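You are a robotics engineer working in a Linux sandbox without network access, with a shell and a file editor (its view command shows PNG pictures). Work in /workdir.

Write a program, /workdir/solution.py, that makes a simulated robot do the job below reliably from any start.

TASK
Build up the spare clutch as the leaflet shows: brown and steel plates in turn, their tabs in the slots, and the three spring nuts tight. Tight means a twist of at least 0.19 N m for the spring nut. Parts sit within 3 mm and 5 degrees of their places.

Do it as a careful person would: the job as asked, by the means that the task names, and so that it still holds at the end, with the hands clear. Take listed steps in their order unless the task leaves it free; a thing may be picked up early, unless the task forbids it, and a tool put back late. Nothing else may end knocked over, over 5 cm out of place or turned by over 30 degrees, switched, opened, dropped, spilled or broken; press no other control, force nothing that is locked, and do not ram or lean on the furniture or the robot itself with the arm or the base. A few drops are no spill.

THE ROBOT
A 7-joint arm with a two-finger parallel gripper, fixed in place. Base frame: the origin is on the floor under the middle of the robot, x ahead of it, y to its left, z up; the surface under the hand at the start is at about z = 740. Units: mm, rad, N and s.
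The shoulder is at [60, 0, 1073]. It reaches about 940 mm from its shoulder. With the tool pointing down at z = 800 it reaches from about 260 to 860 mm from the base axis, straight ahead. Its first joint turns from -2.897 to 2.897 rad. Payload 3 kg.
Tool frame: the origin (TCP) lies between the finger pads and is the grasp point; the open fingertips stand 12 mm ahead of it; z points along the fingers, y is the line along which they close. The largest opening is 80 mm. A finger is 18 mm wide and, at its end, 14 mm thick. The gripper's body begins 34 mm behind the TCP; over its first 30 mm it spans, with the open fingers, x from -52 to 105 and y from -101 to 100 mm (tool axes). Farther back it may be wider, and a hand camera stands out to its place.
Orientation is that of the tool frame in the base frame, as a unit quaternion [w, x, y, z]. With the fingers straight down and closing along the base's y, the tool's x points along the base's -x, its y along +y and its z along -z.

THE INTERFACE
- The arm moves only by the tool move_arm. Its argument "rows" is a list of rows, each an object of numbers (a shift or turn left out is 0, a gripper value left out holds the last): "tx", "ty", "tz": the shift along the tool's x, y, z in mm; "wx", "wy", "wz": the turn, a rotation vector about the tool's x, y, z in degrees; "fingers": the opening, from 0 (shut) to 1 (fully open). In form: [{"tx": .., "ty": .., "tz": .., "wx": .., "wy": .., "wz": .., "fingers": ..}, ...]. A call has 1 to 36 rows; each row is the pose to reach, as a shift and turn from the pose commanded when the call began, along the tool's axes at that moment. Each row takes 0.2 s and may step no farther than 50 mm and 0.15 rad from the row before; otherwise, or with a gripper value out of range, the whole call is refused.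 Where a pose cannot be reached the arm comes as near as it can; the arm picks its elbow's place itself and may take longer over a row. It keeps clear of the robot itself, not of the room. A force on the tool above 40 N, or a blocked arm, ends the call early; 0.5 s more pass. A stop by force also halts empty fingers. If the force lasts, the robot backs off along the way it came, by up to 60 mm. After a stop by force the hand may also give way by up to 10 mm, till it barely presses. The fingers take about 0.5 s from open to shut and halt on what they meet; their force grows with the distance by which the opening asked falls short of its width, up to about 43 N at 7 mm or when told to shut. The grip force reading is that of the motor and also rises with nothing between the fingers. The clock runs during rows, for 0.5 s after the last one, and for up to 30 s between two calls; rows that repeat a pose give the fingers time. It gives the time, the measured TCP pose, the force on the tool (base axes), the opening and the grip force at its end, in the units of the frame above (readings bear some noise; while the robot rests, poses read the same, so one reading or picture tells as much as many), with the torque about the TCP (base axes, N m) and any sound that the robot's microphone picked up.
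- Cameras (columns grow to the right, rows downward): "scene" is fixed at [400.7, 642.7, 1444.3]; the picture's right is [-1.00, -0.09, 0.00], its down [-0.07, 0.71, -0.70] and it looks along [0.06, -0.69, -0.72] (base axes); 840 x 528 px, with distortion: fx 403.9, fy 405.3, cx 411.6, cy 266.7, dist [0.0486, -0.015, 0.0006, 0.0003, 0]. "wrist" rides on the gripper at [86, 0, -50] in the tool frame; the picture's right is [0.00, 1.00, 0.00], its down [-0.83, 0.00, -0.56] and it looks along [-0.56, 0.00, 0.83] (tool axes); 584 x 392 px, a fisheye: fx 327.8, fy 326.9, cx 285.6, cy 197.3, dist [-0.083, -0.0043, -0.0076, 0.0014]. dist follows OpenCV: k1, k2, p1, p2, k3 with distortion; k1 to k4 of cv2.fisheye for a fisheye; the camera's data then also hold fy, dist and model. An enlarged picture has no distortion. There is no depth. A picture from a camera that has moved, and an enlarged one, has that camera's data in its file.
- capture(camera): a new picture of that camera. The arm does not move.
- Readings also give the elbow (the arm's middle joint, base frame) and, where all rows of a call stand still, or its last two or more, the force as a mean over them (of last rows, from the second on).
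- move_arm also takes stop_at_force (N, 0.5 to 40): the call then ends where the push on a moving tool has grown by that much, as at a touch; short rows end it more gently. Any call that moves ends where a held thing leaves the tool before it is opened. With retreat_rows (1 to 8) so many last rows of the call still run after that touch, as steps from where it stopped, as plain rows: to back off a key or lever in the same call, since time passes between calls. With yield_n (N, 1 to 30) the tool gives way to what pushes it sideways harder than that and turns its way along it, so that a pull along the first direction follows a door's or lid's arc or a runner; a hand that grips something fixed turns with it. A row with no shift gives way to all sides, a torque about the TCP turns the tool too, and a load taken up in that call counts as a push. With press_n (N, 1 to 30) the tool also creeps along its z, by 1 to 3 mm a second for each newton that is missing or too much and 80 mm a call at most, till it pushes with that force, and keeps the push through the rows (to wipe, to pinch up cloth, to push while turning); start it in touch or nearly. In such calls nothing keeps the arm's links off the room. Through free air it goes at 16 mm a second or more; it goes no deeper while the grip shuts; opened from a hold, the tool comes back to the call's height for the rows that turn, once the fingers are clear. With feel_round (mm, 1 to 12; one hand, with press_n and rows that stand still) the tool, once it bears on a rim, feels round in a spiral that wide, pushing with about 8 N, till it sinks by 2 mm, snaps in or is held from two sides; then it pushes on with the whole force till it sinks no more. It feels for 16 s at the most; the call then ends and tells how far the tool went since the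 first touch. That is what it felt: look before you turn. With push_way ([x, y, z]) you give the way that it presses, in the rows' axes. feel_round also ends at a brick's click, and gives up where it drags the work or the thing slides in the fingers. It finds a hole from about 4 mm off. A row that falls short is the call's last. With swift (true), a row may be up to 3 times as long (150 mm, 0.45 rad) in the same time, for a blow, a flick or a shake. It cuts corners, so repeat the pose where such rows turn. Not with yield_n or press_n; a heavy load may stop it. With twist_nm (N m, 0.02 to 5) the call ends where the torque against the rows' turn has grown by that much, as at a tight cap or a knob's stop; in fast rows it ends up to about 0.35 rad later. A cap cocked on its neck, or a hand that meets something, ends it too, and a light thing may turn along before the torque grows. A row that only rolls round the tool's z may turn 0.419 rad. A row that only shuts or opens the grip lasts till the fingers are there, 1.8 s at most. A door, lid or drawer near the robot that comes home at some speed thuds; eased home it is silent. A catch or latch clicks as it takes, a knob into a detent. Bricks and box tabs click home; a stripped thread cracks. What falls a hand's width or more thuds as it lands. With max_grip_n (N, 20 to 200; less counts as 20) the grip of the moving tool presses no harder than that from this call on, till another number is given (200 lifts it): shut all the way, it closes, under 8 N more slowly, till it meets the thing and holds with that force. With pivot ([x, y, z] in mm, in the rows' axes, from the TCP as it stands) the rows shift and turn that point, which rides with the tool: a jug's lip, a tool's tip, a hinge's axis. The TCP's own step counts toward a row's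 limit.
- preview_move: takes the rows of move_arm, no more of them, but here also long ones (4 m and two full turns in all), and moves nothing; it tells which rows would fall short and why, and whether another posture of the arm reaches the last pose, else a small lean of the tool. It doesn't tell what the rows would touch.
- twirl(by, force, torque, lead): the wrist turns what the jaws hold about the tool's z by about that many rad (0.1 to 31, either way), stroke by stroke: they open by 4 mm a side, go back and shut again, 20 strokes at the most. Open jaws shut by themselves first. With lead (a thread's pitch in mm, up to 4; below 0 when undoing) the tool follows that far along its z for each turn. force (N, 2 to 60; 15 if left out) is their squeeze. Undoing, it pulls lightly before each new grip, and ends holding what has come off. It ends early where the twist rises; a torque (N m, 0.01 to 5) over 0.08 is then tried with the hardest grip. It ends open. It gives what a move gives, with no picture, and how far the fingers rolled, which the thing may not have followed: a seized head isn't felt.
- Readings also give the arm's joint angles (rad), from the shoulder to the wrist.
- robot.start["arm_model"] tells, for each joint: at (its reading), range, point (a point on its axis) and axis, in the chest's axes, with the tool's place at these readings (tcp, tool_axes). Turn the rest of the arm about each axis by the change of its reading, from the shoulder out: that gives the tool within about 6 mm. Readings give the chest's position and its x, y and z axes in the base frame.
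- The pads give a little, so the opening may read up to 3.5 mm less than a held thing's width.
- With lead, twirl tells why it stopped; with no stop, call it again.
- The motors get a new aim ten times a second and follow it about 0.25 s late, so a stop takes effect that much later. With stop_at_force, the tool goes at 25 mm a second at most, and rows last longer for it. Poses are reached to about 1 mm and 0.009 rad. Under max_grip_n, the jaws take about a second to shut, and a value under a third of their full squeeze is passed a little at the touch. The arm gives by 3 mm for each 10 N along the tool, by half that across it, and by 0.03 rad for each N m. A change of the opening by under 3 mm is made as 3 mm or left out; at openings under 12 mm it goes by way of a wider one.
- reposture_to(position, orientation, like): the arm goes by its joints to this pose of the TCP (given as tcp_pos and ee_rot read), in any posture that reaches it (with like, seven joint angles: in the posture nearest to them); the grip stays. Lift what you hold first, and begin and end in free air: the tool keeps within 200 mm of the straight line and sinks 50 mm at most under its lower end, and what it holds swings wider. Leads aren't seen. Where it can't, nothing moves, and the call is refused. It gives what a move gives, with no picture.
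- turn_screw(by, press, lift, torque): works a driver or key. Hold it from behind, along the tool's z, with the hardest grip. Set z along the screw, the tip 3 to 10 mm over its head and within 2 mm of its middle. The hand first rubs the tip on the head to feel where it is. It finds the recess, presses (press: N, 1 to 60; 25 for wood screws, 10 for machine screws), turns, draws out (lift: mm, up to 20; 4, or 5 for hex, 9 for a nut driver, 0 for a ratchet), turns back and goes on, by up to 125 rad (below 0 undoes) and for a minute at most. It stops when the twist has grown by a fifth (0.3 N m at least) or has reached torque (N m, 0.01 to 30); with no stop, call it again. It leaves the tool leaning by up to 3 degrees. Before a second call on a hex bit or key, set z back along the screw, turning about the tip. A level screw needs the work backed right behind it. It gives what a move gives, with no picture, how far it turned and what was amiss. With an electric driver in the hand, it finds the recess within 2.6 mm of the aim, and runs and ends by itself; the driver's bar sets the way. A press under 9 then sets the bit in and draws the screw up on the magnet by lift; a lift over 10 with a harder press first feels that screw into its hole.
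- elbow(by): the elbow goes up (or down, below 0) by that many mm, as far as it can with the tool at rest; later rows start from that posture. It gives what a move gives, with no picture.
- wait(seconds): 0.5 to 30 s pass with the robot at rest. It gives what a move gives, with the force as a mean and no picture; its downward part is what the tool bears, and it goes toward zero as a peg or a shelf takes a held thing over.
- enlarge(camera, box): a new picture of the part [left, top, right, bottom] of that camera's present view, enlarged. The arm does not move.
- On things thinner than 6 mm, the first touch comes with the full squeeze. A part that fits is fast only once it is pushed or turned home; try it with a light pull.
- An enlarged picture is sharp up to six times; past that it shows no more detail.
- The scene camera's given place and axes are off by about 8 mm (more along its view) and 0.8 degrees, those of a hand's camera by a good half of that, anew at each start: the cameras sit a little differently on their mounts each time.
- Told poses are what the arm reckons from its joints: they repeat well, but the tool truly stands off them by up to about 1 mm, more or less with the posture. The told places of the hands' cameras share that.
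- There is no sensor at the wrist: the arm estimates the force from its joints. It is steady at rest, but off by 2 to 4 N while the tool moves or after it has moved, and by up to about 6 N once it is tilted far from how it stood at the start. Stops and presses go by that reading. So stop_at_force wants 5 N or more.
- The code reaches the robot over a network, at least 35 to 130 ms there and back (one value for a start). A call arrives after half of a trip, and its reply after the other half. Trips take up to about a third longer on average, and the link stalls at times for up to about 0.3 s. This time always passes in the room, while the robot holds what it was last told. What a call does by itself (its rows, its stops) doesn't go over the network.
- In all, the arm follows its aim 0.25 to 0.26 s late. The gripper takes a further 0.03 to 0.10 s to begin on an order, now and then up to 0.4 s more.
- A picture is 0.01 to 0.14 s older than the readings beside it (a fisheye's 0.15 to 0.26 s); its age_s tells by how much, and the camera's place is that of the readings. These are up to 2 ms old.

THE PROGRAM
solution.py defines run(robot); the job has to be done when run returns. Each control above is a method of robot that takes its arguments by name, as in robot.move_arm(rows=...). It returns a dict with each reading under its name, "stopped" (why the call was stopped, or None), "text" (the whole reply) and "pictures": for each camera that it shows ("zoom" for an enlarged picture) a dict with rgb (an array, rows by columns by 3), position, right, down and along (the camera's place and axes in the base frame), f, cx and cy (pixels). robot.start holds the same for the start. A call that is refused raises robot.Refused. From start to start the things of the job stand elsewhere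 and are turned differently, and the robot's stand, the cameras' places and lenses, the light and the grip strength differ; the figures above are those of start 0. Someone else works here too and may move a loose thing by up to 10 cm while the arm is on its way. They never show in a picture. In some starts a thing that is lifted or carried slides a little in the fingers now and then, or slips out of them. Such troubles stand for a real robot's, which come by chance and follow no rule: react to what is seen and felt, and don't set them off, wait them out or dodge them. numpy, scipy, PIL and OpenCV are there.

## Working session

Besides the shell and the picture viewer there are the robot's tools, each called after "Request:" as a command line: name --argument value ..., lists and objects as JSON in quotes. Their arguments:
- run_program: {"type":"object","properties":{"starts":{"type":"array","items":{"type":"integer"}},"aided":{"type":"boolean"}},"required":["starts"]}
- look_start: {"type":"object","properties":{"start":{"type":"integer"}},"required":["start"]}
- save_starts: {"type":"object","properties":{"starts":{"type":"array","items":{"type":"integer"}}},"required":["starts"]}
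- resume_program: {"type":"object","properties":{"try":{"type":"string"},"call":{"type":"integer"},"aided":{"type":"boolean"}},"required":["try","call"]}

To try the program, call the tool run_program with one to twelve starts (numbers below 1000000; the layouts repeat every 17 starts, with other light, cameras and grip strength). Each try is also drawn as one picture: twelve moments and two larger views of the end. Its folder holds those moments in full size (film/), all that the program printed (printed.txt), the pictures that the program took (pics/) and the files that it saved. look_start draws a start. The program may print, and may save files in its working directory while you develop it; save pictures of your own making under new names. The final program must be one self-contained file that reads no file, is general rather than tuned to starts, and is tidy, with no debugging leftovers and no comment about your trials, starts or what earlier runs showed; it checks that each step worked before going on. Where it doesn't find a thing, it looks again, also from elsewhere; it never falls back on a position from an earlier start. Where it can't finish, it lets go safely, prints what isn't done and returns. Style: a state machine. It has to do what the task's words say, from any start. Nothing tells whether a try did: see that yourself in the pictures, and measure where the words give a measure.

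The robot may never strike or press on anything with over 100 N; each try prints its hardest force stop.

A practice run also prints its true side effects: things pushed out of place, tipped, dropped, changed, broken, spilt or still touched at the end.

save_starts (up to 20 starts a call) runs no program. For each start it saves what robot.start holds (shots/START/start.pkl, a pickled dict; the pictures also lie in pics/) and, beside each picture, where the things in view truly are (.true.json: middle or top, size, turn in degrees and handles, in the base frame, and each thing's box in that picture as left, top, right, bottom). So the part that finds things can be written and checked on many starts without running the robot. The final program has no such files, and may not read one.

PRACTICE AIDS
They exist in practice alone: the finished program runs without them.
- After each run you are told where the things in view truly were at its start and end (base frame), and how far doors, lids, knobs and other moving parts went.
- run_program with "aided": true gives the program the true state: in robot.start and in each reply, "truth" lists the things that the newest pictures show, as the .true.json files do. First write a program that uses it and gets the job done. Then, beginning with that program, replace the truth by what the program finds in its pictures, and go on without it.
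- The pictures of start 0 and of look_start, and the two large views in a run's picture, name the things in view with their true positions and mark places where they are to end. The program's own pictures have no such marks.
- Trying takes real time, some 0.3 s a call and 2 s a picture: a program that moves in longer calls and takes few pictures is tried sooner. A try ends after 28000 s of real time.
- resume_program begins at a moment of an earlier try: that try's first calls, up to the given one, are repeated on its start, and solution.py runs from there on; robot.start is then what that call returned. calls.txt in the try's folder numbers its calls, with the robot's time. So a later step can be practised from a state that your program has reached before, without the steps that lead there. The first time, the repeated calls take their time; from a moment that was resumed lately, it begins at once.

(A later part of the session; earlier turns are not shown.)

```bash
cd /workdir && cat src/45_calib.py src/50_layout.py src/55_terrain.py src/60_bench.py
```

```text
def locate(shape, view, frames, reach, cell, slack, tries=3):
    """Searches from these poses and fits the best few finds. Gives the best pose and its quality."""
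    found = [frame for _, frame in search(shape, view, frames, reach, cell, tries)]
    found = [search(shape, view, [frame], 6 * cell, cell)[0][1] for frame in found]
    return max((refine(shape, [view], frame, slack) for frame in found), key=lambda pair: pair[1])


def calibrate(sightings, fingers, mount):
    """The camera's pose on the tool and the basket's pose in the room. `fingers` is the tool's pose as
    the camera saw it, `sightings` are pairs of a tool pose and the basket's pose as the camera saw it
    from there. Also gives each sighting's misfit."""
    first = sightings[0][0] @ mount @ sightings[0][1]
    marks = np.array([polar(50.0, angle, 15.0) for angle in (0, 90, 180, 270)])
    tips = np.array([(5.0, 49.0, -2.0), (5.0, -49.0, -2.0)])

    def unpack(values):
        return (mount @ pose(values[:3], turn(*values[3:6])),
                pose(first[:3, 3] + values[6:9], turn(z=heading(first[:, 0]) + values[9])))

    def misfits(values):
        camera, basket = unpack(values)
        return np.array([apply(tool @ camera @ seen, marks) - apply(basket, marks) for tool, seen in sightings])

    def residuals(values):
        misfit = misfits(values)
        offsets = misfit.mean(axis=1, keepdims=True)
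        return np.r_[offsets.ravel() / 0.35, (misfit - offsets).ravel() / 0.25, values[:3] / 6.0, values[3:6] / 0.6,
                     (apply(unpack(values)[0] @ fingers, tips) - tips).ravel() / 0.1]

    values = optimize.least_squares(residuals, np.zeros(10), loss="soft_l1").x
    return (*unpack(values), np.linalg.norm(misfits(values), axis=-1).mean(axis=1))


# ----------------------------------------------------------------------------------------------
# Finding the table and the large things on it
# ----------------------------------------------------------------------------------------------

TABLE_GUESS = 740.0


def ring_mean(image, inner, outer):
    """For each cell, the image's mean over the ring between these radii (in cells) round it."""
    radius = np.hypot(*np.mgrid[-int(outer):int(outer) + 1, -int(outer):int(outer) + 1])
    ring = ((radius >= inner) & (radius <= outer)).astype(np.float32)
    return cv2.filter2D(image.astype(np.float32), -1, ring / ring.sum(), borderType=cv2.BORDER_CONSTANT)


def spot_basket(view):
    """Where the picture shows a blue base amid table and boards, and how well (0 to 1)."""
    grid = Grid((450, 150, TABLE_GUESS + BASKET_FLOOR + BASE_TOP), 750, 5.0)
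    colours, shown = view.colours(grid)
    blue = likeness(colours, BLUE, 0.15) * shown
    ground = np.maximum(likeness(colours, GREEN), likeness(colours, WOOD)) * shown
    scores = ring_mean(blue, 12, 18) * ring_mean(ground, 22, 28) * (1 - ring_mean(ground, 0, 16)) ** 2
    row, column = np.unravel_index(scores.argmax(), scores.shape)
    return float(scores.max()), grid.point(column, row) - BASE_TOP * UP


def mosaic(views, grid):
    """The colours on a plane, each cell from the camera nearest to it, and which cells were seen."""
    colours, nearest = np.zeros((grid.count, grid.count, 2)), np.full((grid.count, grid.count), np.inf)
    for view in views:
        seen, shown = view.colours(grid)
        distance = np.where(shown, np.linalg.norm(grid.points() - view.eye, axis=-1), np.inf)
        colours[distance < nearest] = seen[distance < nearest]
        nearest = np.minimum(nearest, distance)
    return colours, np.isfinite(nearest)


def find_table(views, centre):
    """The table top's frame (x pointing away from the robot) and its half depth and half length."""
    grid = Grid(centre, 850, 4.0)
    colours, seen = mosaic(views, grid)
    green = cv2.morphologyEx(np.uint8(seen & (likeness(colours, GREEN) > 0.4)), cv2.MORPH_OPEN, np.ones((7, 7)))
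    rows, columns = np.nonzero(green)
    if len(rows) < 5000:
        raise Setback("the table is not to be seen")
    points = grid.point(columns, rows)
    yaw = min(np.arange(-45, 45, 0.5) + heading(centre), key=lambda a: np.ptp(points @ turn(z=a), axis=0)[:2].prod())
    local = points @ turn(z=yaw)
    return pose(turn(z=yaw) @ (local.min(axis=0) + local.max(axis=0)) / 2, turn(z=yaw)), np.ptp(local, axis=0)[:2] / 2


def nearest_view(views, point):
    return min(views, key=lambda view: flat_distance(view.eye, point) + 1e3 * (not view.shows(point)))


def find_boards(views, table):
    """The poses and the qualities of the fit of the plate board and of the spring board."""
    grid = Grid(table[:3, 3] + BOARD_THICKNESS * UP, 750, 5.0)
    colours, seen = mosaic(views, grid)
    wood = np.float32(seen * (likeness(colours, WOOD, 0.2) - 2 * likeness(colours, GREEN)))
    cells = Grid((0, 0, 0), 1.5 * BOARD_HALF, grid.cell).points()
    yaws = np.arange(0, 90, 3.0)
    scores = np.array([cv2.filter2D(wood, -1, np.float32(np.abs(cells @ turn(z=yaw)).max(axis=-1) < BOARD_HALF),
                                    borderType=cv2.BORDER_CONSTANT) for yaw in yaws])
    fits = []
    for _ in range(2):
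        index, row, column = np.unravel_index(scores.argmax(), scores.shape)
        centre = grid.point(column, row)
        scores[:, np.linalg.norm(grid.points() - centre, axis=-1) < 1.9 * BOARD_HALF] = -np.inf
        view = nearest_view(views, centre)
        frames = [pose(centre, turn(z=yaws[index] + quarter + step))
                  for quarter in (0, 90, 180, 270) for step in (-3, -2, -1, 0, 1, 2, 3)]
        fits.append([locate(shape, view, frames, 20, 1.5, (4, 4, 0.5, 0.1, 0.1, 2), 2)
                     for shape in (PLATE_BOARD, SPRING_BOARD)])
    return max(((fits[0][0], fits[1][1]), (fits[1][0], fits[0][1])), key=lambda pair: pair[0][1] + pair[1][1])


def find_leaflet(view, table):
    """The pose of the leaflet, which stands facing the robot in the back half of the table."""
    frames = [table @ pose((130, 0, 0), turn(z=yaw)) for yaw in np.arange(-15, 15.1, 1.5)]
    rough = search(LEAFLET, view, frames, 200, 3.0)[0][1]
    frames = [rough @ pose(rotation=turn(z=yaw)) for yaw in np.arange(-4, 4.1, 1.0)]
    return locate(LEAFLET, view, frames, 40, 1.5, (5, 5, 0.5, 0.1, 0.1, 2), 2)


# ----------------------------------------------------------------------------------------------
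# Keeping the hand clear
# ----------------------------------------------------------------------------------------------

def box_points(low, high, spacing):
    """Points on the faces of a box."""
    axes = [np.linspace(a, b, math.ceil((b - a) / spacing) + 1) for a, b in zip(low, high)]
    points = np.stack(np.meshgrid(*axes), axis=-1).reshape(-1, 3)
    return points[((points == low) | (points == high)).any(axis=1)]


def finger_points():
    """One finger, with y counted from its pad."""
    points = np.vstack([box_points((-9, 0, -6), (9, 14.2, FINGERTIP), 2.0), box_points((-9, 0, -34), (9, 14.2, -6), 3.5)])
    flare = np.clip(-6.0 - points[:, 2], 0.0, 19.0) / 19.0
    return points * np.c_[1 + flare / 6, 1 + flare * 0.85, np.ones(len(points))]


def body_points():
    """The hand's body, its fittings, the camera and the wrist, all with some mm to spare."""
    camera = box_points((-18, -20, -33), (18, 20, 3), 5.0) @ turn(y=-34).T + (85, 0, -56)
    wrist = [arc(radius, z, count)[:, :3] for radius, count, levels in ((50, 40, range(-100, -165, -8)),
                                                                        (100, 60, range(-150, -300, -12)))
             for z in levels]
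    return np.vstack([box_points((-23, -104, -45), (23, 104, -31), 4.0), box_points((-32, -104, -105), (32, 104, -45), 7.0),
                      box_points((-56, -20, -83), (-28, 20, -40), 4.0), box_points((28, -16, -96), (85, 16, -66), 6.0),
                      camera] + wrist)


FINGER_POINTS, BODY_POINTS = finger_points(), body_points()


def hand_points(gap, narrow=None):
    """The hand with its fingers at this opening, or at all openings from `narrow` to it."""
    gaps = [gap] if narrow is None else [gap, narrow]
    return np.vstack([(FINGER_POINTS + (0, value / 2, 0)) * (1, side, 1) for value in gaps for side in (1, -1)]
                     + [BODY_POINTS])


class Terrain:
    """The height of everything over the table, walls included, in cells of a millimetre. Whatever is
    above it can rise straight up."""

    MARGINS = (0, 1, 2, 4, 8, 16)

    def __init__(self, table, half, things):
        self.frame = table @ pose((-half[0] - 250, -half[1] - 20, 0))
        heights = np.full((int(2 * half[0]) + 270, int(2 * half[1]) + 40), 3000, np.float32)
        heights[:-20, 20:-20] = table[2, 3]
        self.layers = [heights]
        for thing in things:
            points = thing.skin()
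            np.maximum.at(heights, self.cells(points), points[:, 2].astype(np.float32))
        for step in np.diff(self.MARGINS):
            disc = np.uint8(np.hypot(*np.mgrid[-step:step + 1, -step:step + 1]) < step + 0.3)
            self.layers.append(cv2.dilate(self.layers[-1], disc))

    def cells(self, points):
        local = np.rint((points - self.frame[:3, 3]) @ self.frame[:3, :2]).astype(int)
        return tuple(np.moveaxis(np.clip(local, 0, np.array(self.layers[0].shape) - 1), -1, 0))

    def height(self, points, margin=0):
        """The highest thing within the margin of each point."""
        return self.layers[self.MARGINS.index(margin)][self.cells(np.asarray(points))]

    def buries(self, points):
        return points[..., 2] < self.height(points) - 0.8

    def room(self, points, above=0.6):
        """How far these points could all move sideways without touching anything; -1 if they do touch."""
        cells, room = self.cells(points), -1
        for margin, layer in zip(self.MARGINS, self.layers):
            if (points[:, 2] < layer[cells] + above).any():
                break
            room = margin
        return room

    def in_sight(self, eye, points):
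        """The share of the points that nothing hides from the eye."""
        rays = points[:, None] + unit(eye - points)[:, None] * np.arange(2.0, 130.0, 2.0)[:, None]
        return 1.0 - self.buries(rays).any(axis=1).mean()


# ----------------------------------------------------------------------------------------------
# The bench: what is known of it, and moving and looking about on it
# ----------------------------------------------------------------------------------------------

CRUISE = 150.0          # the tool's height over the table on its way from place to place


class Bench:
    def __init__(self, robot):
        self.robot = robot
        self.arm = Arm(robot)
        self.eye = Eye(robot, self.arm)
        self.reaches, self.bearing = self.arm.kinematics.reaches, self.arm.kinematics.bearing
        self.table, self.half = None, None
        self.basket = self.leaflet = self.plate_board = self.spring_board = None
        self.loose = []         # the parts that lie about, and the nut driver
        self.fitted = []        # the parts in the basket, with their poses in its frame
        self.held = None        # the part in the hand, with its pose in the tool's frame

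    def things(self):
        fitted = [Thing(part.shape, self.basket.frame @ part.frame) for part in self.fitted]
        return [self.basket, self.leaflet, self.plate_board, self.spring_board] + self.loose + fitted

    def terrain(self, *without):
        return Terrain(self.table, self.half, [thing for thing in self.things() if thing not in without])

    def carried_points(self):
        points = hand_points(self.arm.gap)
        return points if self.held is None else np.vstack([points, self.held.skin(5)])

    def travel(self, goal, gap=None):
        """Goes to a pose from above. Where the leaflet or a wall is in the way, it keeps to the front."""
        terrain, points = self.terrain(), self.carried_points()
        level = max(self.table[2, 3] + CRUISE, min(self.arm.position[2], goal[2, 3]))
        ends = [raised(frame, max(0.0, level - frame[2, 3])) for frame in (self.arm.pose, goal)]
        aside = []
        for frame in ends:
            x, y, _ = local = apply(inverse(self.table), frame[:3, 3])
            inner = np.array([min(x, -110.0), np.clip(y, 260 - self.half[1], self.half[1] - 260), local[2]])
            aside.append(pose(apply(self.table, inner), frame[:3, :3]))
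        for route in (ends, [ends[0], *aside, ends[1]]):
            frames = [frame for a, b in zip(route, route[1:]) for frame in self.arm.path(a, b, 25.0, 5.0)]
            if all(terrain.room(apply(frame, points), 3.0) >= 0 for frame in frames):
                break
        self.arm.go(*route, goal, gap=gap)

    def viewpoint(self, point, distance, slant, yaw=None, avoid=(), target=None):
        """A tool pose from which the camera sees the point from about that far, looking `slant` degrees
        off the vertical, near this yaw and well apart from the camera places to avoid."""
        terrain = self.terrain(target)
        hand = self.carried_points()
        spots = point + np.array([polar(5.0, angle) for angle in (0, 90, 180, 270)])
        yaw = self.bearing(point) if yaw is None else yaw
        options = []
        for swing, extra, stretch in itertools.product(range(-150, 181, 30), (0, 12, 24), (1.0, 1.25, 1.5)):
            rise = np.clip(34.0 - slant - extra, -6.0, 12.0)
            frame = self.eye.aimed_at(point, distance * stretch, yaw + swing, 34.0 - slant - extra - rise, rise)
            eye = apply(frame, self.eye.mount[:3, 3])
            sameness = sum(max(0.0, 36.0 - angle_between(eye - point, other - point)) for other in avoid)
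            options.append((abs(swing) / 60 + extra / 8 + 8 * (stretch - 1) + sameness / 4, frame, eye))
        best = (np.inf, None)
        for cost, frame, eye in sorted(options, key=lambda option: option[0]):
            if cost < best[0] and terrain.room(apply(frame, hand), 12.0) >= 8:
                cost += 12 * (1 - terrain.in_sight(eye, spots))
                if cost < best[0] and self.reaches(frame):
                    best = (cost, frame)
        if best[1] is None:
            raise Setback("there is no place to look from")
        return best[1]

    def look(self, point, radius, distance=150.0, slant=25.0, **options):
        """Goes where the camera sees the point well, and takes an enlarged picture."""
        self.travel(self.viewpoint(point, distance, slant, **options))
        return self.eye.zoom(point, radius)


def first_sight(bench):
    """Roughly where the basket stands: from the first pictures, else from new ones with the hand turned."""
    robot, arm, eye = bench.robot, bench.arm, bench.eye
    scene, wrist = (robot.start["pictures"][camera] for camera in ("scene", "wrist"))
    views = [View(scene, camera_pose(scene)), eye.view_of(wrist)]
    for swing in (0, 60, -60, 120, None):
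        for view in views:
            view.balance()
        score, centre = max((spot_basket(view) for view in views), key=lambda pair: pair[0])
        if score > 0.12:
            return centre
        if swing is not None:
            arm.go(pose(arm.position, hand_rotation(bench.bearing(arm.position) + swing)))
            scene = robot.capture(camera="scene")["pictures"]["scene"]
            views = [View(scene, camera_pose(scene)), eye.whole()]
    raise Setback("the basket is not to be seen")


def sight_fingers(bench):
    """The tool's pose as the camera sees it."""
    arm, eye = bench.arm, bench.eye
    view = eye.zoom(apply(arm.pose, (0, 0, 2)), 62.0)
    view.tool = None
    frames = [raised(arm.pose, height) for height in (-6, -3, 0, 3, 6)]
    frame, quality = locate(fingers_shape(arm.gap), view, frames, 12, 0.4, (3, 3, 3, 0.5, 0.5, 0.5))
    if quality < 0.55:
        raise Setback("the fingers are not to be made out")
    return inverse(view.camera) @ frame


def calibrate_eye(bench, centre):
    """Finds the basket and the camera's true place on the hand, from several sides of the basket."""
    arm, eye = bench.arm, bench.eye
    bearing, aim = bench.bearing(centre), centre + 10 * UP
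    arm.go(raised(arm.pose, max(0.0, 1000 - arm.position[2])), eye.aimed_at(aim, 300, bearing, 5, 8), gap=FULL_GAP)
    view = eye.whole()
    view.balance()
    eye.cast = view.cast
    score, centre = spot_basket(view)
    if score < 0.08:
        raise Setback("the basket is not where it seemed to be")
    aim, fingers = centre + 10 * UP, sight_fingers(bench)
    frames, sightings = [pose(centre, turn(z=yaw)) for yaw in range(0, 360, 3)], []
    for swing, pitch in ((0, 5), (-80, 15), (0, -15), (80, 15), (40, 0), (-40, 0)):
        goal = eye.aimed_at(aim, 210, bearing + swing, pitch, 8)
        if len(sightings) < 4 and bench.reaches(goal):
            arm.go(goal)
            view = eye.zoom(aim, 95)
            frame, quality = locate(BASKET, view, frames, 30, 1.0, (5, 5, 5, 1, 1, 3), 4)
            if quality > 0.55:
                frames = [pose(frame[:3, 3], turn(z=heading(frame[:, 0])))]
                sightings.append((arm.pose, inverse(view.camera) @ frame))
    if len(sightings) < 3:
        raise Setback("the basket is not to be made out")
    mount, frame, misfits = calibrate(sightings, fingers, eye.mount)
    print('calib', mount[:3, 3], turn_vector(inverse(eye.mount) @ mount), frame[:3, 3], heading(frame[:, 0]), misfits)  # DEV
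    if misfits.max() > 2.0:
        raise Setback("the basket was not in the same place in all pictures")
    eye.mount, bench.basket = mount, Thing(BASKET, frame)


def map_bench(bench):
    """Finds the table, the boards and the leaflet from high above."""
    arm, eye, basket = bench.arm, bench.eye, bench.basket.position
    floor = basket - BASKET_FLOOR * UP
    bearing, reach = bench.bearing(basket), flat_distance(basket, arm.kinematics.shoulder)
    views = []
    for swing in (0, 27, -27):
        place = polar(0.8 * reach, bearing + swing, floor[2] + 320) + arm.kinematics.shoulder * (1, 1, 0)
        arm.go(pose(place, hand_rotation(bearing + 0.5 * swing, 0 if swing == 0 else 12)))
        views.append(eye.whole())
    bench.table, bench.half = find_table(views, floor)
    (plates, plates_quality), (springs, springs_quality) = find_boards(views, bench.table)
    leaflet, leaflet_quality = find_leaflet(views[0], bench.table)
    print('map', bench.half, plates[:3, 3], plates_quality, springs[:3, 3], springs_quality, leaflet[:3, 3], leaflet_quality)  # DEV
    if min(plates_quality, springs_quality, leaflet_quality) < 0.5:
        raise Setback("the boards or the leaflet are not to be made out")
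    bench.plate_board, bench.spring_board = Thing(PLATE_BOARD, plates), Thing(SPRING_BOARD, springs)
    bench.leaflet = Thing(LEAFLET, leaflet)
```

```bash
cd /workdir && cat build.py dev.py exp/common.py exp/truths.py exp/c2.py mont.py truth.py; ls runs shots/0 shots/0/pics
```

```text
import sys,glob
def source(upto='99'):
    return ''.join(open(f).read() for f in sorted(glob.glob('/workdir/src/*.py')) if f.split('/')[-1][:2]<=upto)
def load(upto='99'):
    import types
    m=types.ModuleType('sol'); sys.modules['sol']=m; src=source(upto); open('/workdir/tmp/sol_src.py','w').write(src)
    exec(compile(src,'/workdir/tmp/sol_src.py','exec'),m.__dict__); return m
if __name__=='__main__':
    src=source(sys.argv[1] if len(sys.argv)>1 else '99')
    for f in sys.argv[2:]: src+='\n\n'+open(f).read()
    open('/workdir/solution.py','w').write(src); compile(src,'solution.py','exec'); print(len(src.split('\n')),'lines')
import pickle,numpy as np,cv2,time,build
from scipy.spatial.transform import Rotation
from mont import mont
from truth import truth
np.set_printoptions(precision=2,suppress=True,linewidth=200)
S=build.load()
def toolpose(r):
    w,x,y,z=r['ee_rot']; return S.pose(r['tcp_pos'],Rotation.from_quat([x,y,z,w]).as_matrix())
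def views_of(path,mount=None,kinds=('zoom',)):
    st,L=pickle.load(open(path,'rb')); last=st; V=[]
    if mount is None: mount=S.inverse(toolpose(st))@S.camera_pose(st['pictures']['wrist'])
    for n,kw,r in L:
        if isinstance(r,dict) and 'tcp_pos' in r: last=r
        if n in('enlarge','capture'):
            for k,p in r['pictures'].items():
                if k in kinds:
                    T=toolpose(last); V.append(S.View(p,T@mount,T,last['finger_gap']))
    return st,V,mount
def bgr(v): 
    im=v.rgb[...,::-1]; return np.ascontiguousarray(np.clip(im*min(2.5,235/max(1,np.percentile(im,99.5))),0,255).astype(np.uint8))
def draw(v,items,scale=1,cover=None):
    im=cv2.resize(bgr(v),None,fx=scale,fy=scale,interpolation=cv2.INTER_CUBIC)
    for k,(shape,frame) in enumerate(items):
        p,d=S.visible_edges(shape,frame,v,cover)
        for q in (v.project(p)+0.5)*scale-0.5:
            cv2.circle(im,(int(q[0]*8),int(q[1]*8)),7,[(0,255,255),(255,0,255),(0,255,0),(255,255,0)][k%4],-1,cv2.LINE_AA,3)
    return im
def fmt(F): return '%s tilt %.2f yaw %.2f'%(F[:3,3],S.tilt_of(F),S.heading(F[:3,0]))
import pickle
class Log:
    def __init__(s,robot):
        s._r=robot; s.start=robot.start; s.Refused=robot.Refused; s.L=[]
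    def __getattr__(s,n):
        f=getattr(s._r,n)
        def g(**kw):
            r=f(**kw); s.L.append((n,kw,r)); return r
        return g
    def save(s):
        pickle.dump((s.start,s.L),open('log.pkl','wb'))
np.set_printoptions(precision=2,suppress=True,linewidth=200)
def show_truth(reply,names):
    for t in reply.get('truth',{}).get('things',[]) if isinstance(reply.get('truth'),dict) else reply.get('truth',[]):
        if any(n in t['name'] for n in names): print('   ',t['name'],t['centre'],t['yaw'],t['tilt'],t['foot_top_z'])
def state(arm,tag):
    print(tag,'pos',arm.position,'gap',arm.gap,'grip',arm.reply['grasp_force'],'F',arm.force,'T',arm.reply['torque'],'t',arm.reply['time'],arm.reply['stopped'])
TRUTHS=[([376.5, 65.8, 1077.2], [('clutch basket', [573.0, -10.0, 785.0], -180.0, 0), ('brown friction plate', [405.0, 203.0, 758.0], -79.0, 0), ('steel clutch plate', [376.0, 347.0, 758.0], -79.0, 0), ('brown friction plate', [520.0, 375.0, 758.0], -79.0, 0), ('steel clutch plate', [548.0, 232.0, 758.0], -79.0, 0), ('brown friction plate', [590.0, -343.0, 758.0], -90.0, 0), ('clutch pusher', [591.0, -349.0, 756.0], -95.0, 180), ('pressure plate', [636.0, -199.0, 767.0], 97.0, 0), ('red clutch spring', [367.0, -141.0, 758.0], 73.0, 0), ('red clutch spring', [513.0, -133.0, 758.0], -79.0, 0), ('red clutch spring', [523.0, -428.0, 749.0], 24.0, 0), ('spring nut', [428.0, -136.0, 754.0], -56.0, 0), ('spring nut', [466.0, -359.0, 754.0], 66.0, 0), ('spring nut', [450.0, -210.0, 754.0], 104.0, 0), ('clutch plate board', [462.0, 289.0, 748.0], -79.0, 0)]), ([391.9, 369.8, 1000.8], [('clutch basket', [494.0, 490.0, 785.0], -47.0, 0), ('brown friction plate', [180.0, 499.0, 758.0], -49.0, 0), ('steel clutch plate', [85.0, 609.0, 758.0], -49.0, 0), ('brown friction plate',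 [195.0, 705.0, 758.0], -49.0, 0), ('steel clutch plate', [291.0, 594.0, 758.0], -49.0, 0), ('brown friction plate', [751.0, 204.0, 758.0], -52.0, 0), ('clutch pusher', [796.0, 298.0, 748.0], -71.0, 90), ('pressure plate', [659.0, 275.0, 767.0], 107.0, 9), ('red clutch spring', [685.0, 149.0, 758.0], 46.0, 0), ('red clutch spring', [585.0, 354.0, 758.0], 173.0, 0), ('red clutch spring', [610.0, 160.0, 758.0], -5.0, 0), ('spring nut', [470.0, 223.0, 754.0], 79.0, 0), ('spring nut', [706.0, 116.0, 754.0], 141.0, 0), ('spring nut', [468.0, 310.0, 745.0], -97.0, 0), ('clutch spring board', [646.0, 217.0, 750.0], -52.0, 0), ('clutch leaflet', [695.0, 571.0, 873.0], -46.0, 0)]), ([392.5, 237.8, 1078.8], [('clutch basket', [625.0, 416.0, 785.0], -47.0, 0), ('brown friction plate', [407.0, 453.0, 758.0], -43.0, 0), ('steel clutch plate', [301.0, 552.0, 758.0], -43.0, 0), ('brown friction plate', [401.0, 659.0, 758.0], -43.0, 0), ('steel clutch plate', [507.0, 559.0, 758.0], -43.0, 0), ('brown friction plate', [872.0, 175.0, 758.0], -45.0, 0), ('clutch pusher', [861.0, 260.0, 756.0], -25.0, 0), ('pressure plate', [791.0, 333.0, 765.0], -32.0, 15), ('red clutch spring', [910.0, 78.0, 747.0], 49.0, 90), ('red clutch spring', [809.0, 44.0, 758.0], -60.0, 0), ('red clutch spring', [694.0, 172.0, 758.0], -108.0, 0), ('spring nut', [745.0, 179.0, 754.0], -163.0, 0), ('spring nut', [590.0, 189.0, 754.0], 110.0, 0), ('spring nut', [670.0, 304.0, 745.0], 83.0, 0)]), ([172.8, 341.6, 1086.3], [('clutch basket', [502.0, 494.0, 785.0], -48.0, 0), ('brown friction plate', [259.0, 534.0, 758.0], -45.0, 0), ('steel clutch plate', [156.0, 637.0, 758.0], -45.0, 0), ('brown friction plate', [260.0, 740.0, 758.0], -45.0, 0), ('steel clutch plate', [363.0, 636.0, 758.0], -45.0, 0), ('brown friction plate',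 [765.0, 281.0, 759.0], -45.0, 0), ('clutch pusher', [441.0, 320.0, 747.0], 31.0, 180), ('pressure plate', [861.0, 260.0, 760.0], 133.0, 12), ('red clutch spring', [651.0, 209.0, 758.0], -115.0, 0), ('red clutch spring', [593.0, 368.0, 758.0], -166.0, 0), ('red clutch spring', [671.0, 264.0, 758.0], 122.0, 0), ('spring nut', [557.0, 301.0, 754.0], -137.0, 0), ('spring nut', [495.0, 220.0, 749.0], 123.0, 36), ('spring nut', [622.0, 440.0, 754.0], -17.0, 0)]), ([420.1, 242.8, 1062.2], [('clutch basket', [505.0, 526.0, 785.0], -136.0, 0), ('brown friction plate', [318.0, 600.0, 758.0], -42.0, 0), ('steel clutch plate', [210.0, 698.0, 758.0], -42.0, 0), ('brown friction plate', [308.0, 806.0, 758.0], -42.0, 0), ('steel clutch plate', [416.0, 708.0, 758.0], -42.0, 0), ('brown friction plate', [790.0, 262.0, 758.0], -53.0, 0), ('clutch pusher', [794.0, 274.0, 756.0], -111.0, 0), ('pressure plate', [702.0, 380.0, 767.0], -53.0, 0), ('red clutch spring', [749.0, 164.0, 758.0], -94.0, 0), ('red clutch spring', [503.0, 306.0, 758.0], 165.0, 0), ('red clutch spring', [712.0, 525.0, 749.0], -54.0, 0), ('spring nut', [681.0, 191.0, 754.0], -58.0, 0), ('spring nut', [581.0, 328.0, 754.0], -33.0, 0), ('spring nut', [631.0, 326.0, 754.0], -2.0, 0), ('yellow nut driver', [612.0, 178.0, 764.0], -53.0, 0), ('clutch spring board', [685.0, 277.0, 750.0], -53.0, 0)]), ([477.2, 89.0, 1053.9], [('clutch basket', [407.0, 476.0, 785.0], -34.0, 0), ('brown friction plate', [188.0, 564.0, 758.0], -45.0, 0), ('steel clutch plate', [85.0, 667.0, 758.0], -45.0, 0), ('brown friction plate', [188.0, 770.0, 758.0], -45.0, 0), ('steel clutch plate', [292.0, 667.0, 758.0], -45.0, 0), ('brown friction plate', [695.0, 281.0, 758.0], -45.0, 0), ('clutch pusher', [672.0, 437.0, 748.0], 126.0, 90), ('pressure plate',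 [558.0, 323.0, 768.0], -99.0, 1), ('red clutch spring', [422.0, 305.0, 758.0], -35.0, 0), ('red clutch spring', [752.0, 217.0, 749.0], 163.0, 0), ('red clutch spring', [631.0, 216.0, 758.0], 74.0, 0), ('spring nut', [373.0, 284.0, 749.0], -173.0, 39), ('spring nut', [408.0, 257.0, 754.0], 78.0, 0), ('spring nut', [552.0, 220.0, 754.0], 126.0, 0), ('yellow nut driver', [530.0, 173.0, 764.0], -45.0, 0), ('clutch spring board', [589.0, 281.0, 750.0], -45.0, 0)]), ([154.8, 463.9, 1063.7], [('clutch basket', [433.0, 429.0, 785.0], -36.0, 0), ('brown friction plate', [198.0, 484.0, 758.0], -39.0, 0), ('steel clutch plate', [85.0, 576.0, 758.0], -39.0, 0), ('brown friction plate', [177.0, 689.0, 758.0], -39.0, 0), ('steel clutch plate', [290.0, 597.0, 758.0], -39.0, 0), ('brown friction plate', [719.0, 204.0, 759.0], -45.0, 2), ('clutch pusher', [592.0, 117.0, 756.0], 5.0, 0), ('pressure plate', [638.0, 271.0, 768.0], 115.0, 2), ('red clutch spring', [626.0, 84.0, 758.0], -135.0, 0), ('red clutch spring', [589.0, 359.0, 758.0], -11.0, 0), ('red clutch spring', [624.0, 157.0, 758.0], -44.0, 0), ('spring nut', [475.0, 256.0, 754.0], -49.0, 0), ('spring nut', [405.0, 247.0, 745.0], -142.0, 0), ('spring nut', [482.0, 95.0, 745.0], -35.0, 0), ('clutch plate board', [188.0, 587.0, 748.0], -39.0, 0)]), ([481.4, -147.7, 1078.5], [('clutch basket', [705.0, -66.0, 785.0], -90.0, 0), ('brown friction plate', [605.0, 172.0, 758.0], -80.0, 0), ('steel clutch plate', [578.0, 315.0, 758.0], -80.0, 0), ('brown friction plate', [722.0, 342.0, 758.0], -80.0, 0), ('steel clutch plate', [748.0, 198.0, 758.0], -80.0, 0), ('brown friction plate', [740.0, -393.0, 758.0], -90.0, 0), ('clutch pusher', [595.0, -362.0, 756.0], 179.0, 0), ('pressure plate', [651.0, -263.0, 768.0], -179.0, 1), ('red clutch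 spring', [716.0, -488.0, 747.0], -179.0, 90), ('red clutch spring', [763.0, -172.0, 758.0], -120.0, 0), ('red clutch spring', [823.0, -429.0, 749.0], -73.0, 0), ('spring nut', [568.0, -184.0, 754.0], 49.0, 0), ('spring nut', [634.0, -419.0, 754.0], -31.0, 0), ('spring nut', [594.0, -416.0, 754.0], -161.0, 0), ('yellow nut driver', [547.0, -353.0, 764.0], -90.0, 0), ('clutch spring board', [665.0, -318.0, 750.0], -90.0, 0)]), ([84.0, 406.1, 1043.8], [('clutch basket', [502.0, 514.0, 785.0], -44.0, 0), ('brown friction plate', [257.0, 558.0, 758.0], -53.0, 0), ('steel clutch plate', [169.0, 674.0, 758.0], -53.0, 0), ('brown friction plate', [285.0, 763.0, 758.0], -53.0, 0), ('steel clutch plate', [373.0, 647.0, 758.0], -53.0, 0), ('brown friction plate', [765.0, 280.0, 766.0], -43.0, 13), ('clutch pusher', [683.0, 500.0, 747.0], -39.0, 180), ('pressure plate', [797.0, 212.0, 761.0], -153.0, 13), ('red clutch spring', [715.0, 144.0, 758.0], -140.0, 0), ('red clutch spring', [579.0, 407.0, 758.0], -81.0, 0), ('red clutch spring', [445.0, 296.0, 747.0], -134.0, 90), ('spring nut', [488.0, 258.0, 754.0], -72.0, 0), ('spring nut', [479.0, 327.0, 747.0], 36.0, 106), ('spring nut', [659.0, 380.0, 754.0], 106.0, 0), ('clutch plate board', [271.0, 661.0, 748.0], -53.0, 0)]), ([143.8, 511.5, 1083.8], [('clutch basket', [493.0, 441.0, 785.0], -47.0, 0), ('brown friction plate', [251.0, 499.0, 758.0], -53.0, 0), ('steel clutch plate', [163.0, 615.0, 758.0], -53.0, 0), ('brown friction plate', [279.0, 704.0, 758.0], -53.0, 0), ('steel clutch plate', [367.0, 588.0, 758.0], -53.0, 0), ('brown friction plate', [768.0, 217.0, 758.0], -46.0, 0), ('clutch pusher', [503.0, 219.0, 756.0], -164.0, 0), ('pressure plate', [660.0, 364.0, 767.0], 155.0, 10), ('red clutch spring', [542.0, 337.0, 747.0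], -134.0, 90), ('red clutch spring', [483.0, 249.0, 758.0], 99.0, 0), ('red clutch spring', [670.0, 139.0, 758.0], -81.0, 0), ('spring nut', [762.0, 348.0, 747.0], 133.0, 106), ('spring nut', [463.0, 180.0, 745.0], -95.0, 0), ('spring nut', [667.0, 203.0, 754.0], -140.0, 0), ('clutch plate board', [265.0, 602.0, 748.0], -53.0, 0)]), ([504.9, 230.6, 1101.3], [('clutch basket', [539.0, 326.0, 785.0], -44.0, 0), ('brown friction plate', [257.0, 386.0, 758.0], -53.0, 0), ('steel clutch plate', [170.0, 503.0, 758.0], -53.0, 0), ('brown friction plate', [287.0, 590.0, 758.0], -53.0, 0), ('steel clutch plate', [374.0, 473.0, 758.0], -53.0, 0), ('brown friction plate', [830.0, 78.0, 758.0], -46.0, 0), ('clutch pusher', [579.0, 95.0, 756.0], -59.0, 0), ('pressure plate', [708.0, 190.0, 767.0], -159.0, 0), ('red clutch spring', [746.0, 14.0, 758.0], -157.0, 0), ('red clutch spring', [790.0, 4.0, 758.0], 109.0, 0), ('red clutch spring', [561.0, 16.0, 749.0], 154.0, 0), ('spring nut', [623.0, 83.0, 754.0], -60.0, 0), ('spring nut', [634.0, 267.0, 745.0], 9.0, 0), ('spring nut', [550.0, 75.0, 754.0], -128.0, 0), ('clutch leaflet', [745.0, 449.0, 873.0], -45.0, 0), ('clutch spring board', [724.0, 80.0, 750.0], -46.0, 0)]), ([420.0, 257.1, 1015.2], [('clutch basket', [583.0, -45.0, 785.0], -99.0, 0), ('brown friction plate', [528.0, 161.0, 758.0], -77.0, 0), ('steel clutch plate', [494.0, 303.0, 758.0], -77.0, 0), ('brown friction plate', [636.0, 337.0, 758.0], -77.0, 0), ('steel clutch plate', [670.0, 195.0, 758.0], -77.0, 0), ('brown friction plate', [689.0, -393.0, 758.0], -90.0, 0), ('clutch pusher', [598.0, -453.0, 756.0], -125.0, 0), ('pressure plate', [759.0, -348.0, 764.0], -80.0, 17), ('red clutch spring', [443.0, -322.0, 747.0], -90.0, 90), ('red clutch spring', [538.0, -348.0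, 758.0], 113.0, 0), ('red clutch spring', [668.0, -248.0, 758.0], 163.0, 0), ('spring nut', [547.0, -416.0, 754.0], -89.0, 0), ('spring nut', [559.0, -293.0, 754.0], -153.0, 0), ('spring nut', [773.0, -460.0, 745.0], 160.0, 0), ('clutch plate board', [582.0, 249.0, 748.0], -77.0, 0)]), ([426.3, -231.3, 1097.8], [('clutch basket', [581.0, -3.0, 785.0], 12.0, 0), ('brown friction plate', [428.0, 218.0, 758.0], -86.0, 0), ('steel clutch plate', [418.0, 364.0, 758.0], -86.0, 0), ('brown friction plate', [564.0, 374.0, 758.0], -86.0, 0), ('steel clutch plate', [574.0, 228.0, 758.0], -86.0, 0), ('brown friction plate', [590.0, -343.0, 758.0], -90.0, 0), ('clutch pusher', [534.0, -276.0, 756.0], -120.0, 0), ('pressure plate', [634.0, -189.0, 767.0], -61.0, 0), ('red clutch spring', [664.0, -291.0, 758.0], 94.0, 0), ('red clutch spring', [355.0, -133.0, 749.0], 77.0, 0), ('red clutch spring', [493.0, -417.0, 758.0], 145.0, 0), ('spring nut', [461.0, -251.0, 754.0], 66.0, 0), ('spring nut', [477.0, -348.0, 754.0], 61.0, 0), ('spring nut', [402.0, -123.0, 754.0], -42.0, 0), ('yellow nut driver', [397.0, -303.0, 764.0], -90.0, 0), ('clutch spring board', [515.0, -268.0, 750.0], -90.0, 0)]), ([384.3, 407.3, 1059.7], [('clutch basket', [501.0, 566.0, 785.0], -28.0, 0), ('brown friction plate', [215.0, 555.0, 758.0], -45.0, 0), ('steel clutch plate', [112.0, 659.0, 758.0], -45.0, 0), ('brown friction plate', [216.0, 761.0, 758.0], -45.0, 0), ('steel clutch plate', [319.0, 657.0, 758.0], -45.0, 0), ('brown friction plate', [743.0, 323.0, 758.0], -41.0, 0), ('clutch pusher', [803.0, 356.0, 756.0], 34.0, 0), ('pressure plate', [613.0, 410.0, 767.0], -130.0, 0), ('red clutch spring', [673.0, 277.0, 758.0], 38.0, 0), ('red clutch spring', [643.0, 535.0, 747.0], 142.0, 90), ('red clutch spring',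 [699.0, 439.0, 758.0], 103.0, 0), ('spring nut', [661.0, 199.0, 754.0], -159.0, 0), ('spring nut', [755.0, 432.0, 747.0], -163.0, 104), ('spring nut', [717.0, 209.0, 754.0], 11.0, 0), ('clutch spring board', [637.0, 316.0, 750.0], -41.0, 0), ('yellow nut driver', [585.0, 205.0, 764.0], -41.0, 0)]), ([373.8, 162.5, 1032.2], [('clutch basket', [594.0, -96.0, 785.0], -96.0, 0), ('brown friction plate', [429.0, 103.0, 758.0], -83.0, 0), ('steel clutch plate', [411.0, 248.0, 758.0], -83.0, 0), ('brown friction plate', [556.0, 266.0, 758.0], -83.0, 0), ('steel clutch plate', [574.0, 121.0, 758.0], -83.0, 0), ('brown friction plate', [595.0, -453.0, 758.0], -94.0, 0), ('clutch pusher', [471.0, -482.0, 756.0], -117.0, 0), ('pressure plate', [607.0, -307.0, 767.0], -94.0, 0), ('red clutch spring', [531.0, -266.0, 758.0], -99.0, 0), ('red clutch spring', [449.0, -411.0, 758.0], -148.0, 0), ('red clutch spring', [520.0, -233.0, 758.0], -1.0, 0), ('spring nut', [455.0, -306.0, 754.0], -93.0, 0), ('spring nut', [318.0, -212.0, 745.0], -29.0, 0), ('spring nut', [452.0, -447.0, 754.0], 3.0, 0), ('clutch plate board', [492.0, 184.0, 748.0], -83.0, 0)]), ([401.4, 125.3, 1076.0], [('clutch basket', [534.0, 481.0, 785.0], -42.0, 0), ('brown friction plate', [252.0, 513.0, 758.0], -49.0, 0), ('steel clutch plate', [156.0, 624.0, 758.0], -49.0, 0), ('brown friction plate', [267.0, 719.0, 758.0], -49.0, 0), ('steel clutch plate', [362.0, 608.0, 758.0], -49.0, 0), ('brown friction plate', [809.0, 230.0, 758.0], -51.0, 0), ('clutch pusher', [814.0, 292.0, 756.0], -136.0, 0), ('pressure plate', [717.0, 345.0, 767.0], -51.0, 0), ('red clutch spring', [630.0, 301.0, 758.0], -51.0, 0), ('red clutch spring', [540.0, 260.0, 758.0], 72.0, 0), ('red clutch spring', [858.0, 318.0, 747.0], 131.0, 90), ('spring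 nut', [679.0, 273.0, 754.0], -37.0, 0), ('spring nut', [651.0, 408.0, 747.0], 82.0, 104), ('spring nut', [597.0, 264.0, 754.0], 17.0, 0), ('yellow nut driver', [633.0, 141.0, 764.0], -51.0, 0)]), ([387.2, 404.3, 993.7], [('clutch basket', [609.0, 388.0, 785.0], -52.0, 0), ('brown friction plate', [375.0, 456.0, 758.0], -41.0, 0), ('steel clutch plate', [266.0, 552.0, 758.0], -41.0, 0), ('brown friction plate', [362.0, 662.0, 758.0], -41.0, 0), ('steel clutch plate', [472.0, 565.0, 758.0], -41.0, 0), ('brown friction plate', [876.0, 170.0, 758.0], -47.0, 0), ('clutch pusher', [817.0, 112.0, 756.0], 109.0, 0), ('pressure plate', [839.0, 278.0, 765.0], 44.0, 7), ('red clutch spring', [852.0, 78.0, 758.0], -139.0, 0), ('red clutch spring', [763.0, 144.0, 758.0], -70.0, 0), ('red clutch spring', [766.0, 368.0, 758.0], 82.0, 0), ('spring nut', [711.0, 213.0, 754.0], 178.0, 0), ('spring nut', [763.0, 196.0, 754.0], 60.0, 0), ('spring nut', [663.0, 266.0, 754.0], -127.0, 0), ('clutch plate board', [369.0, 559.0, 748.0], -41.0, 0), ('clutch leaflet', [740.0, 619.0, 873.0], -48.0, 0)])]
def my_truth(robot):
    return min(TRUTHS,key=lambda t:np.linalg.norm(np.array(t[0])-robot.start["tcp_pos"]))[1]
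def run(robot):
    robot=Log(robot); T=my_truth(robot); V={}
    try:
        bench=Bench(robot); arm,eye=bench.arm,bench.eye
        calibrate_eye(bench,first_sight(bench)); map_bench(bench)
        c=bench.spring_board.position; V['survey']=[]
        for i,x in enumerate((-175,0,175)):
            for y in (175,0,-175)[::1 if i%2==0 else -1]:
                p=c+bench.table[:3,:3]@(x,y,0)
                p[2]=max(p[2],bench.terrain().height(p))
                try: V['survey'].append(bench.look(p,125,270,5))
                except Setback as e: print(x,y,e)
        V['parts']=[]
        for name,c,yaw,tilt in T:
            c=np.array(c); big='plate' in name
            if ('board' in name or 'leaf' in name or 'basket' in name or 'driver' in name or 'steel' in name) or flat_distance(c,bench.spring_board.position)>330: continue
            vs=[]
            for k in range(2):
                vs.append(bench.look(c,75 if big else 24,200 if big else 150,20 if big else 28,avoid=[v.eye for v in vs]))
            V['parts'].append((name,c,yaw,tilt,vs))
    finally:
        def pack(v): return dict(pic=dict(v.lens,rgb=v.rgb.astype(np.uint8)),camera=v.camera,tool=v.tool,gap=v.gap,cast=v.cast)
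        D=dict(mount=eye.mount,table=bench.table,half=bench.half,things={t.shape.name:t.frame for t in bench.things()},survey=[pack(v) for v in V['survey']],parts=[p[:4]+([pack(v) for v in p[4]],) for p in V['parts']])
        pickle.dump(D,open('data.pkl','wb'))
import sys,cv2,numpy as np,glob
def mont(fs,out,cols=3,size=584,gain=True):
    ims=[]
    for f in fs:
        im=cv2.imread(f) if isinstance(f,str) else f
        s=size/max(im.shape[:2]); im=cv2.resize(im,None,fx=s,fy=s,interpolation=cv2.INTER_AREA if s<1 else cv2.INTER_CUBIC)
        if gain: im=np.clip(im*min(2.5,235/max(1,np.percentile(im,99.5))),0,255).astype(np.uint8)
        c=np.zeros((size,size,3),np.uint8); c[:im.shape[0],:im.shape[1]]=im[:size,:size]
        if isinstance(f,str): cv2.putText(c,f.split('/')[-1][:-4],(5,18),0,0.55,(0,255,255),1)
        ims.append(c)
    while len(ims)%cols: ims.append(np.zeros_like(ims[0]))
    cv2.imwrite(out,np.vstack([np.hstack(ims[i:i+cols]) for i in range(0,len(ims),cols)]))
if __name__=='__main__':
    mont(sys.argv[3:],'tmp/m.png',int(sys.argv[1]),int(sys.argv[2]))
import json,numpy as np
def truth(s):
    T={}
    for c in ('scene','wrist'):
        for t in json.load(open(f'/workdir/shots/{s%17}/pics/000_{c}.true.json'))['things']: T[(t['name'],tuple(t['centre']))]=t
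    return list(T.values())
runs:
002_start0
003_start8
004_start0
005_start0
006_start0
007_start0
007_start4
008_start0
009_start0
010_start0
011_start0
012_start0
013_start0
014_start0
015_start0
015_start1
015_start2
015_start3
015_start4
015_start5
015_start6
015_start7
015_start8
016_start8

shots/0:
pics
start.pkl

shots/0/pics:
000_scene.json
000_scene.png
000_scene.true.json
000_wrist.json
000_wrist.png
000_wrist.true.json
```

```bash
cd /workdir && ls runs/016_start8 runs/016_start8/pics | head -80; cat runs/016_start8/printed.txt; python3 mont.py 3 500 $(ls runs/016_start8/pics/*zoom*.png | sed -n 6,14p)
```

```text
runs/016_start8:
calls.txt
data.pkl
film
film.png
pics
printed.txt
solution.py

runs/016_start8/pics:
000_scene.json
000_scene.png
000_wrist.json
000_wrist.png
002_wrist.json
002_wrist.png
003_zoom.json
003_zoom.png
006_zoom.json
006_zoom.png
009_zoom.json
009_zoom.png
011_zoom.json
011_zoom.png
014_zoom.json
014_zoom.png
016_wrist.json
016_wrist.png
019_wrist.json
019_wrist.png
021_wrist.json
021_wrist.png
024_zoom.json
024_zoom.png
026_zoom.json
026_zoom.png
029_zoom.json
029_zoom.png
031_zoom.json
031_zoom.png
034_zoom.json
034_zoom.png
036_zoom.json
036_zoom.png
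039_zoom.json
039_zoom.png
041_zoom.json
041_zoom.png
044_zoom.json
044_zoom.png
047_zoom.json
047_zoom.png
050_zoom.json
050_zoom.png
053_zoom.json
053_zoom.png
056_zoom.json
056_zoom.png
059_zoom.json
059_zoom.png
062_zoom.json
062_zoom.png
065_zoom.json
065_zoom.png
067_zoom.json
067_zoom.png
070_zoom.json
070_zoom.png
072_zoom.json
072_zoom.png
075_zoom.json
075_zoom.png
077_zoom.json
077_zoom.png
080_zoom.json
080_zoom.png
082_zoom.json
082_zoom.png
085_zoom.json
085_zoom.png
calib [ 91.75  -3.01 -48.57] [-0.34  0.04  0.05] [501.8  514.53 784.03] 135.5969986979959 [0.34 0.18 0.12 0.51]
map [338.06 590.65] [271.26 659.47 748.85] 0.7552688417613257 [657.9  276.11 748.75] 0.7437534787806324 [663.28 561.33 740.31] 0.825294858228809
```

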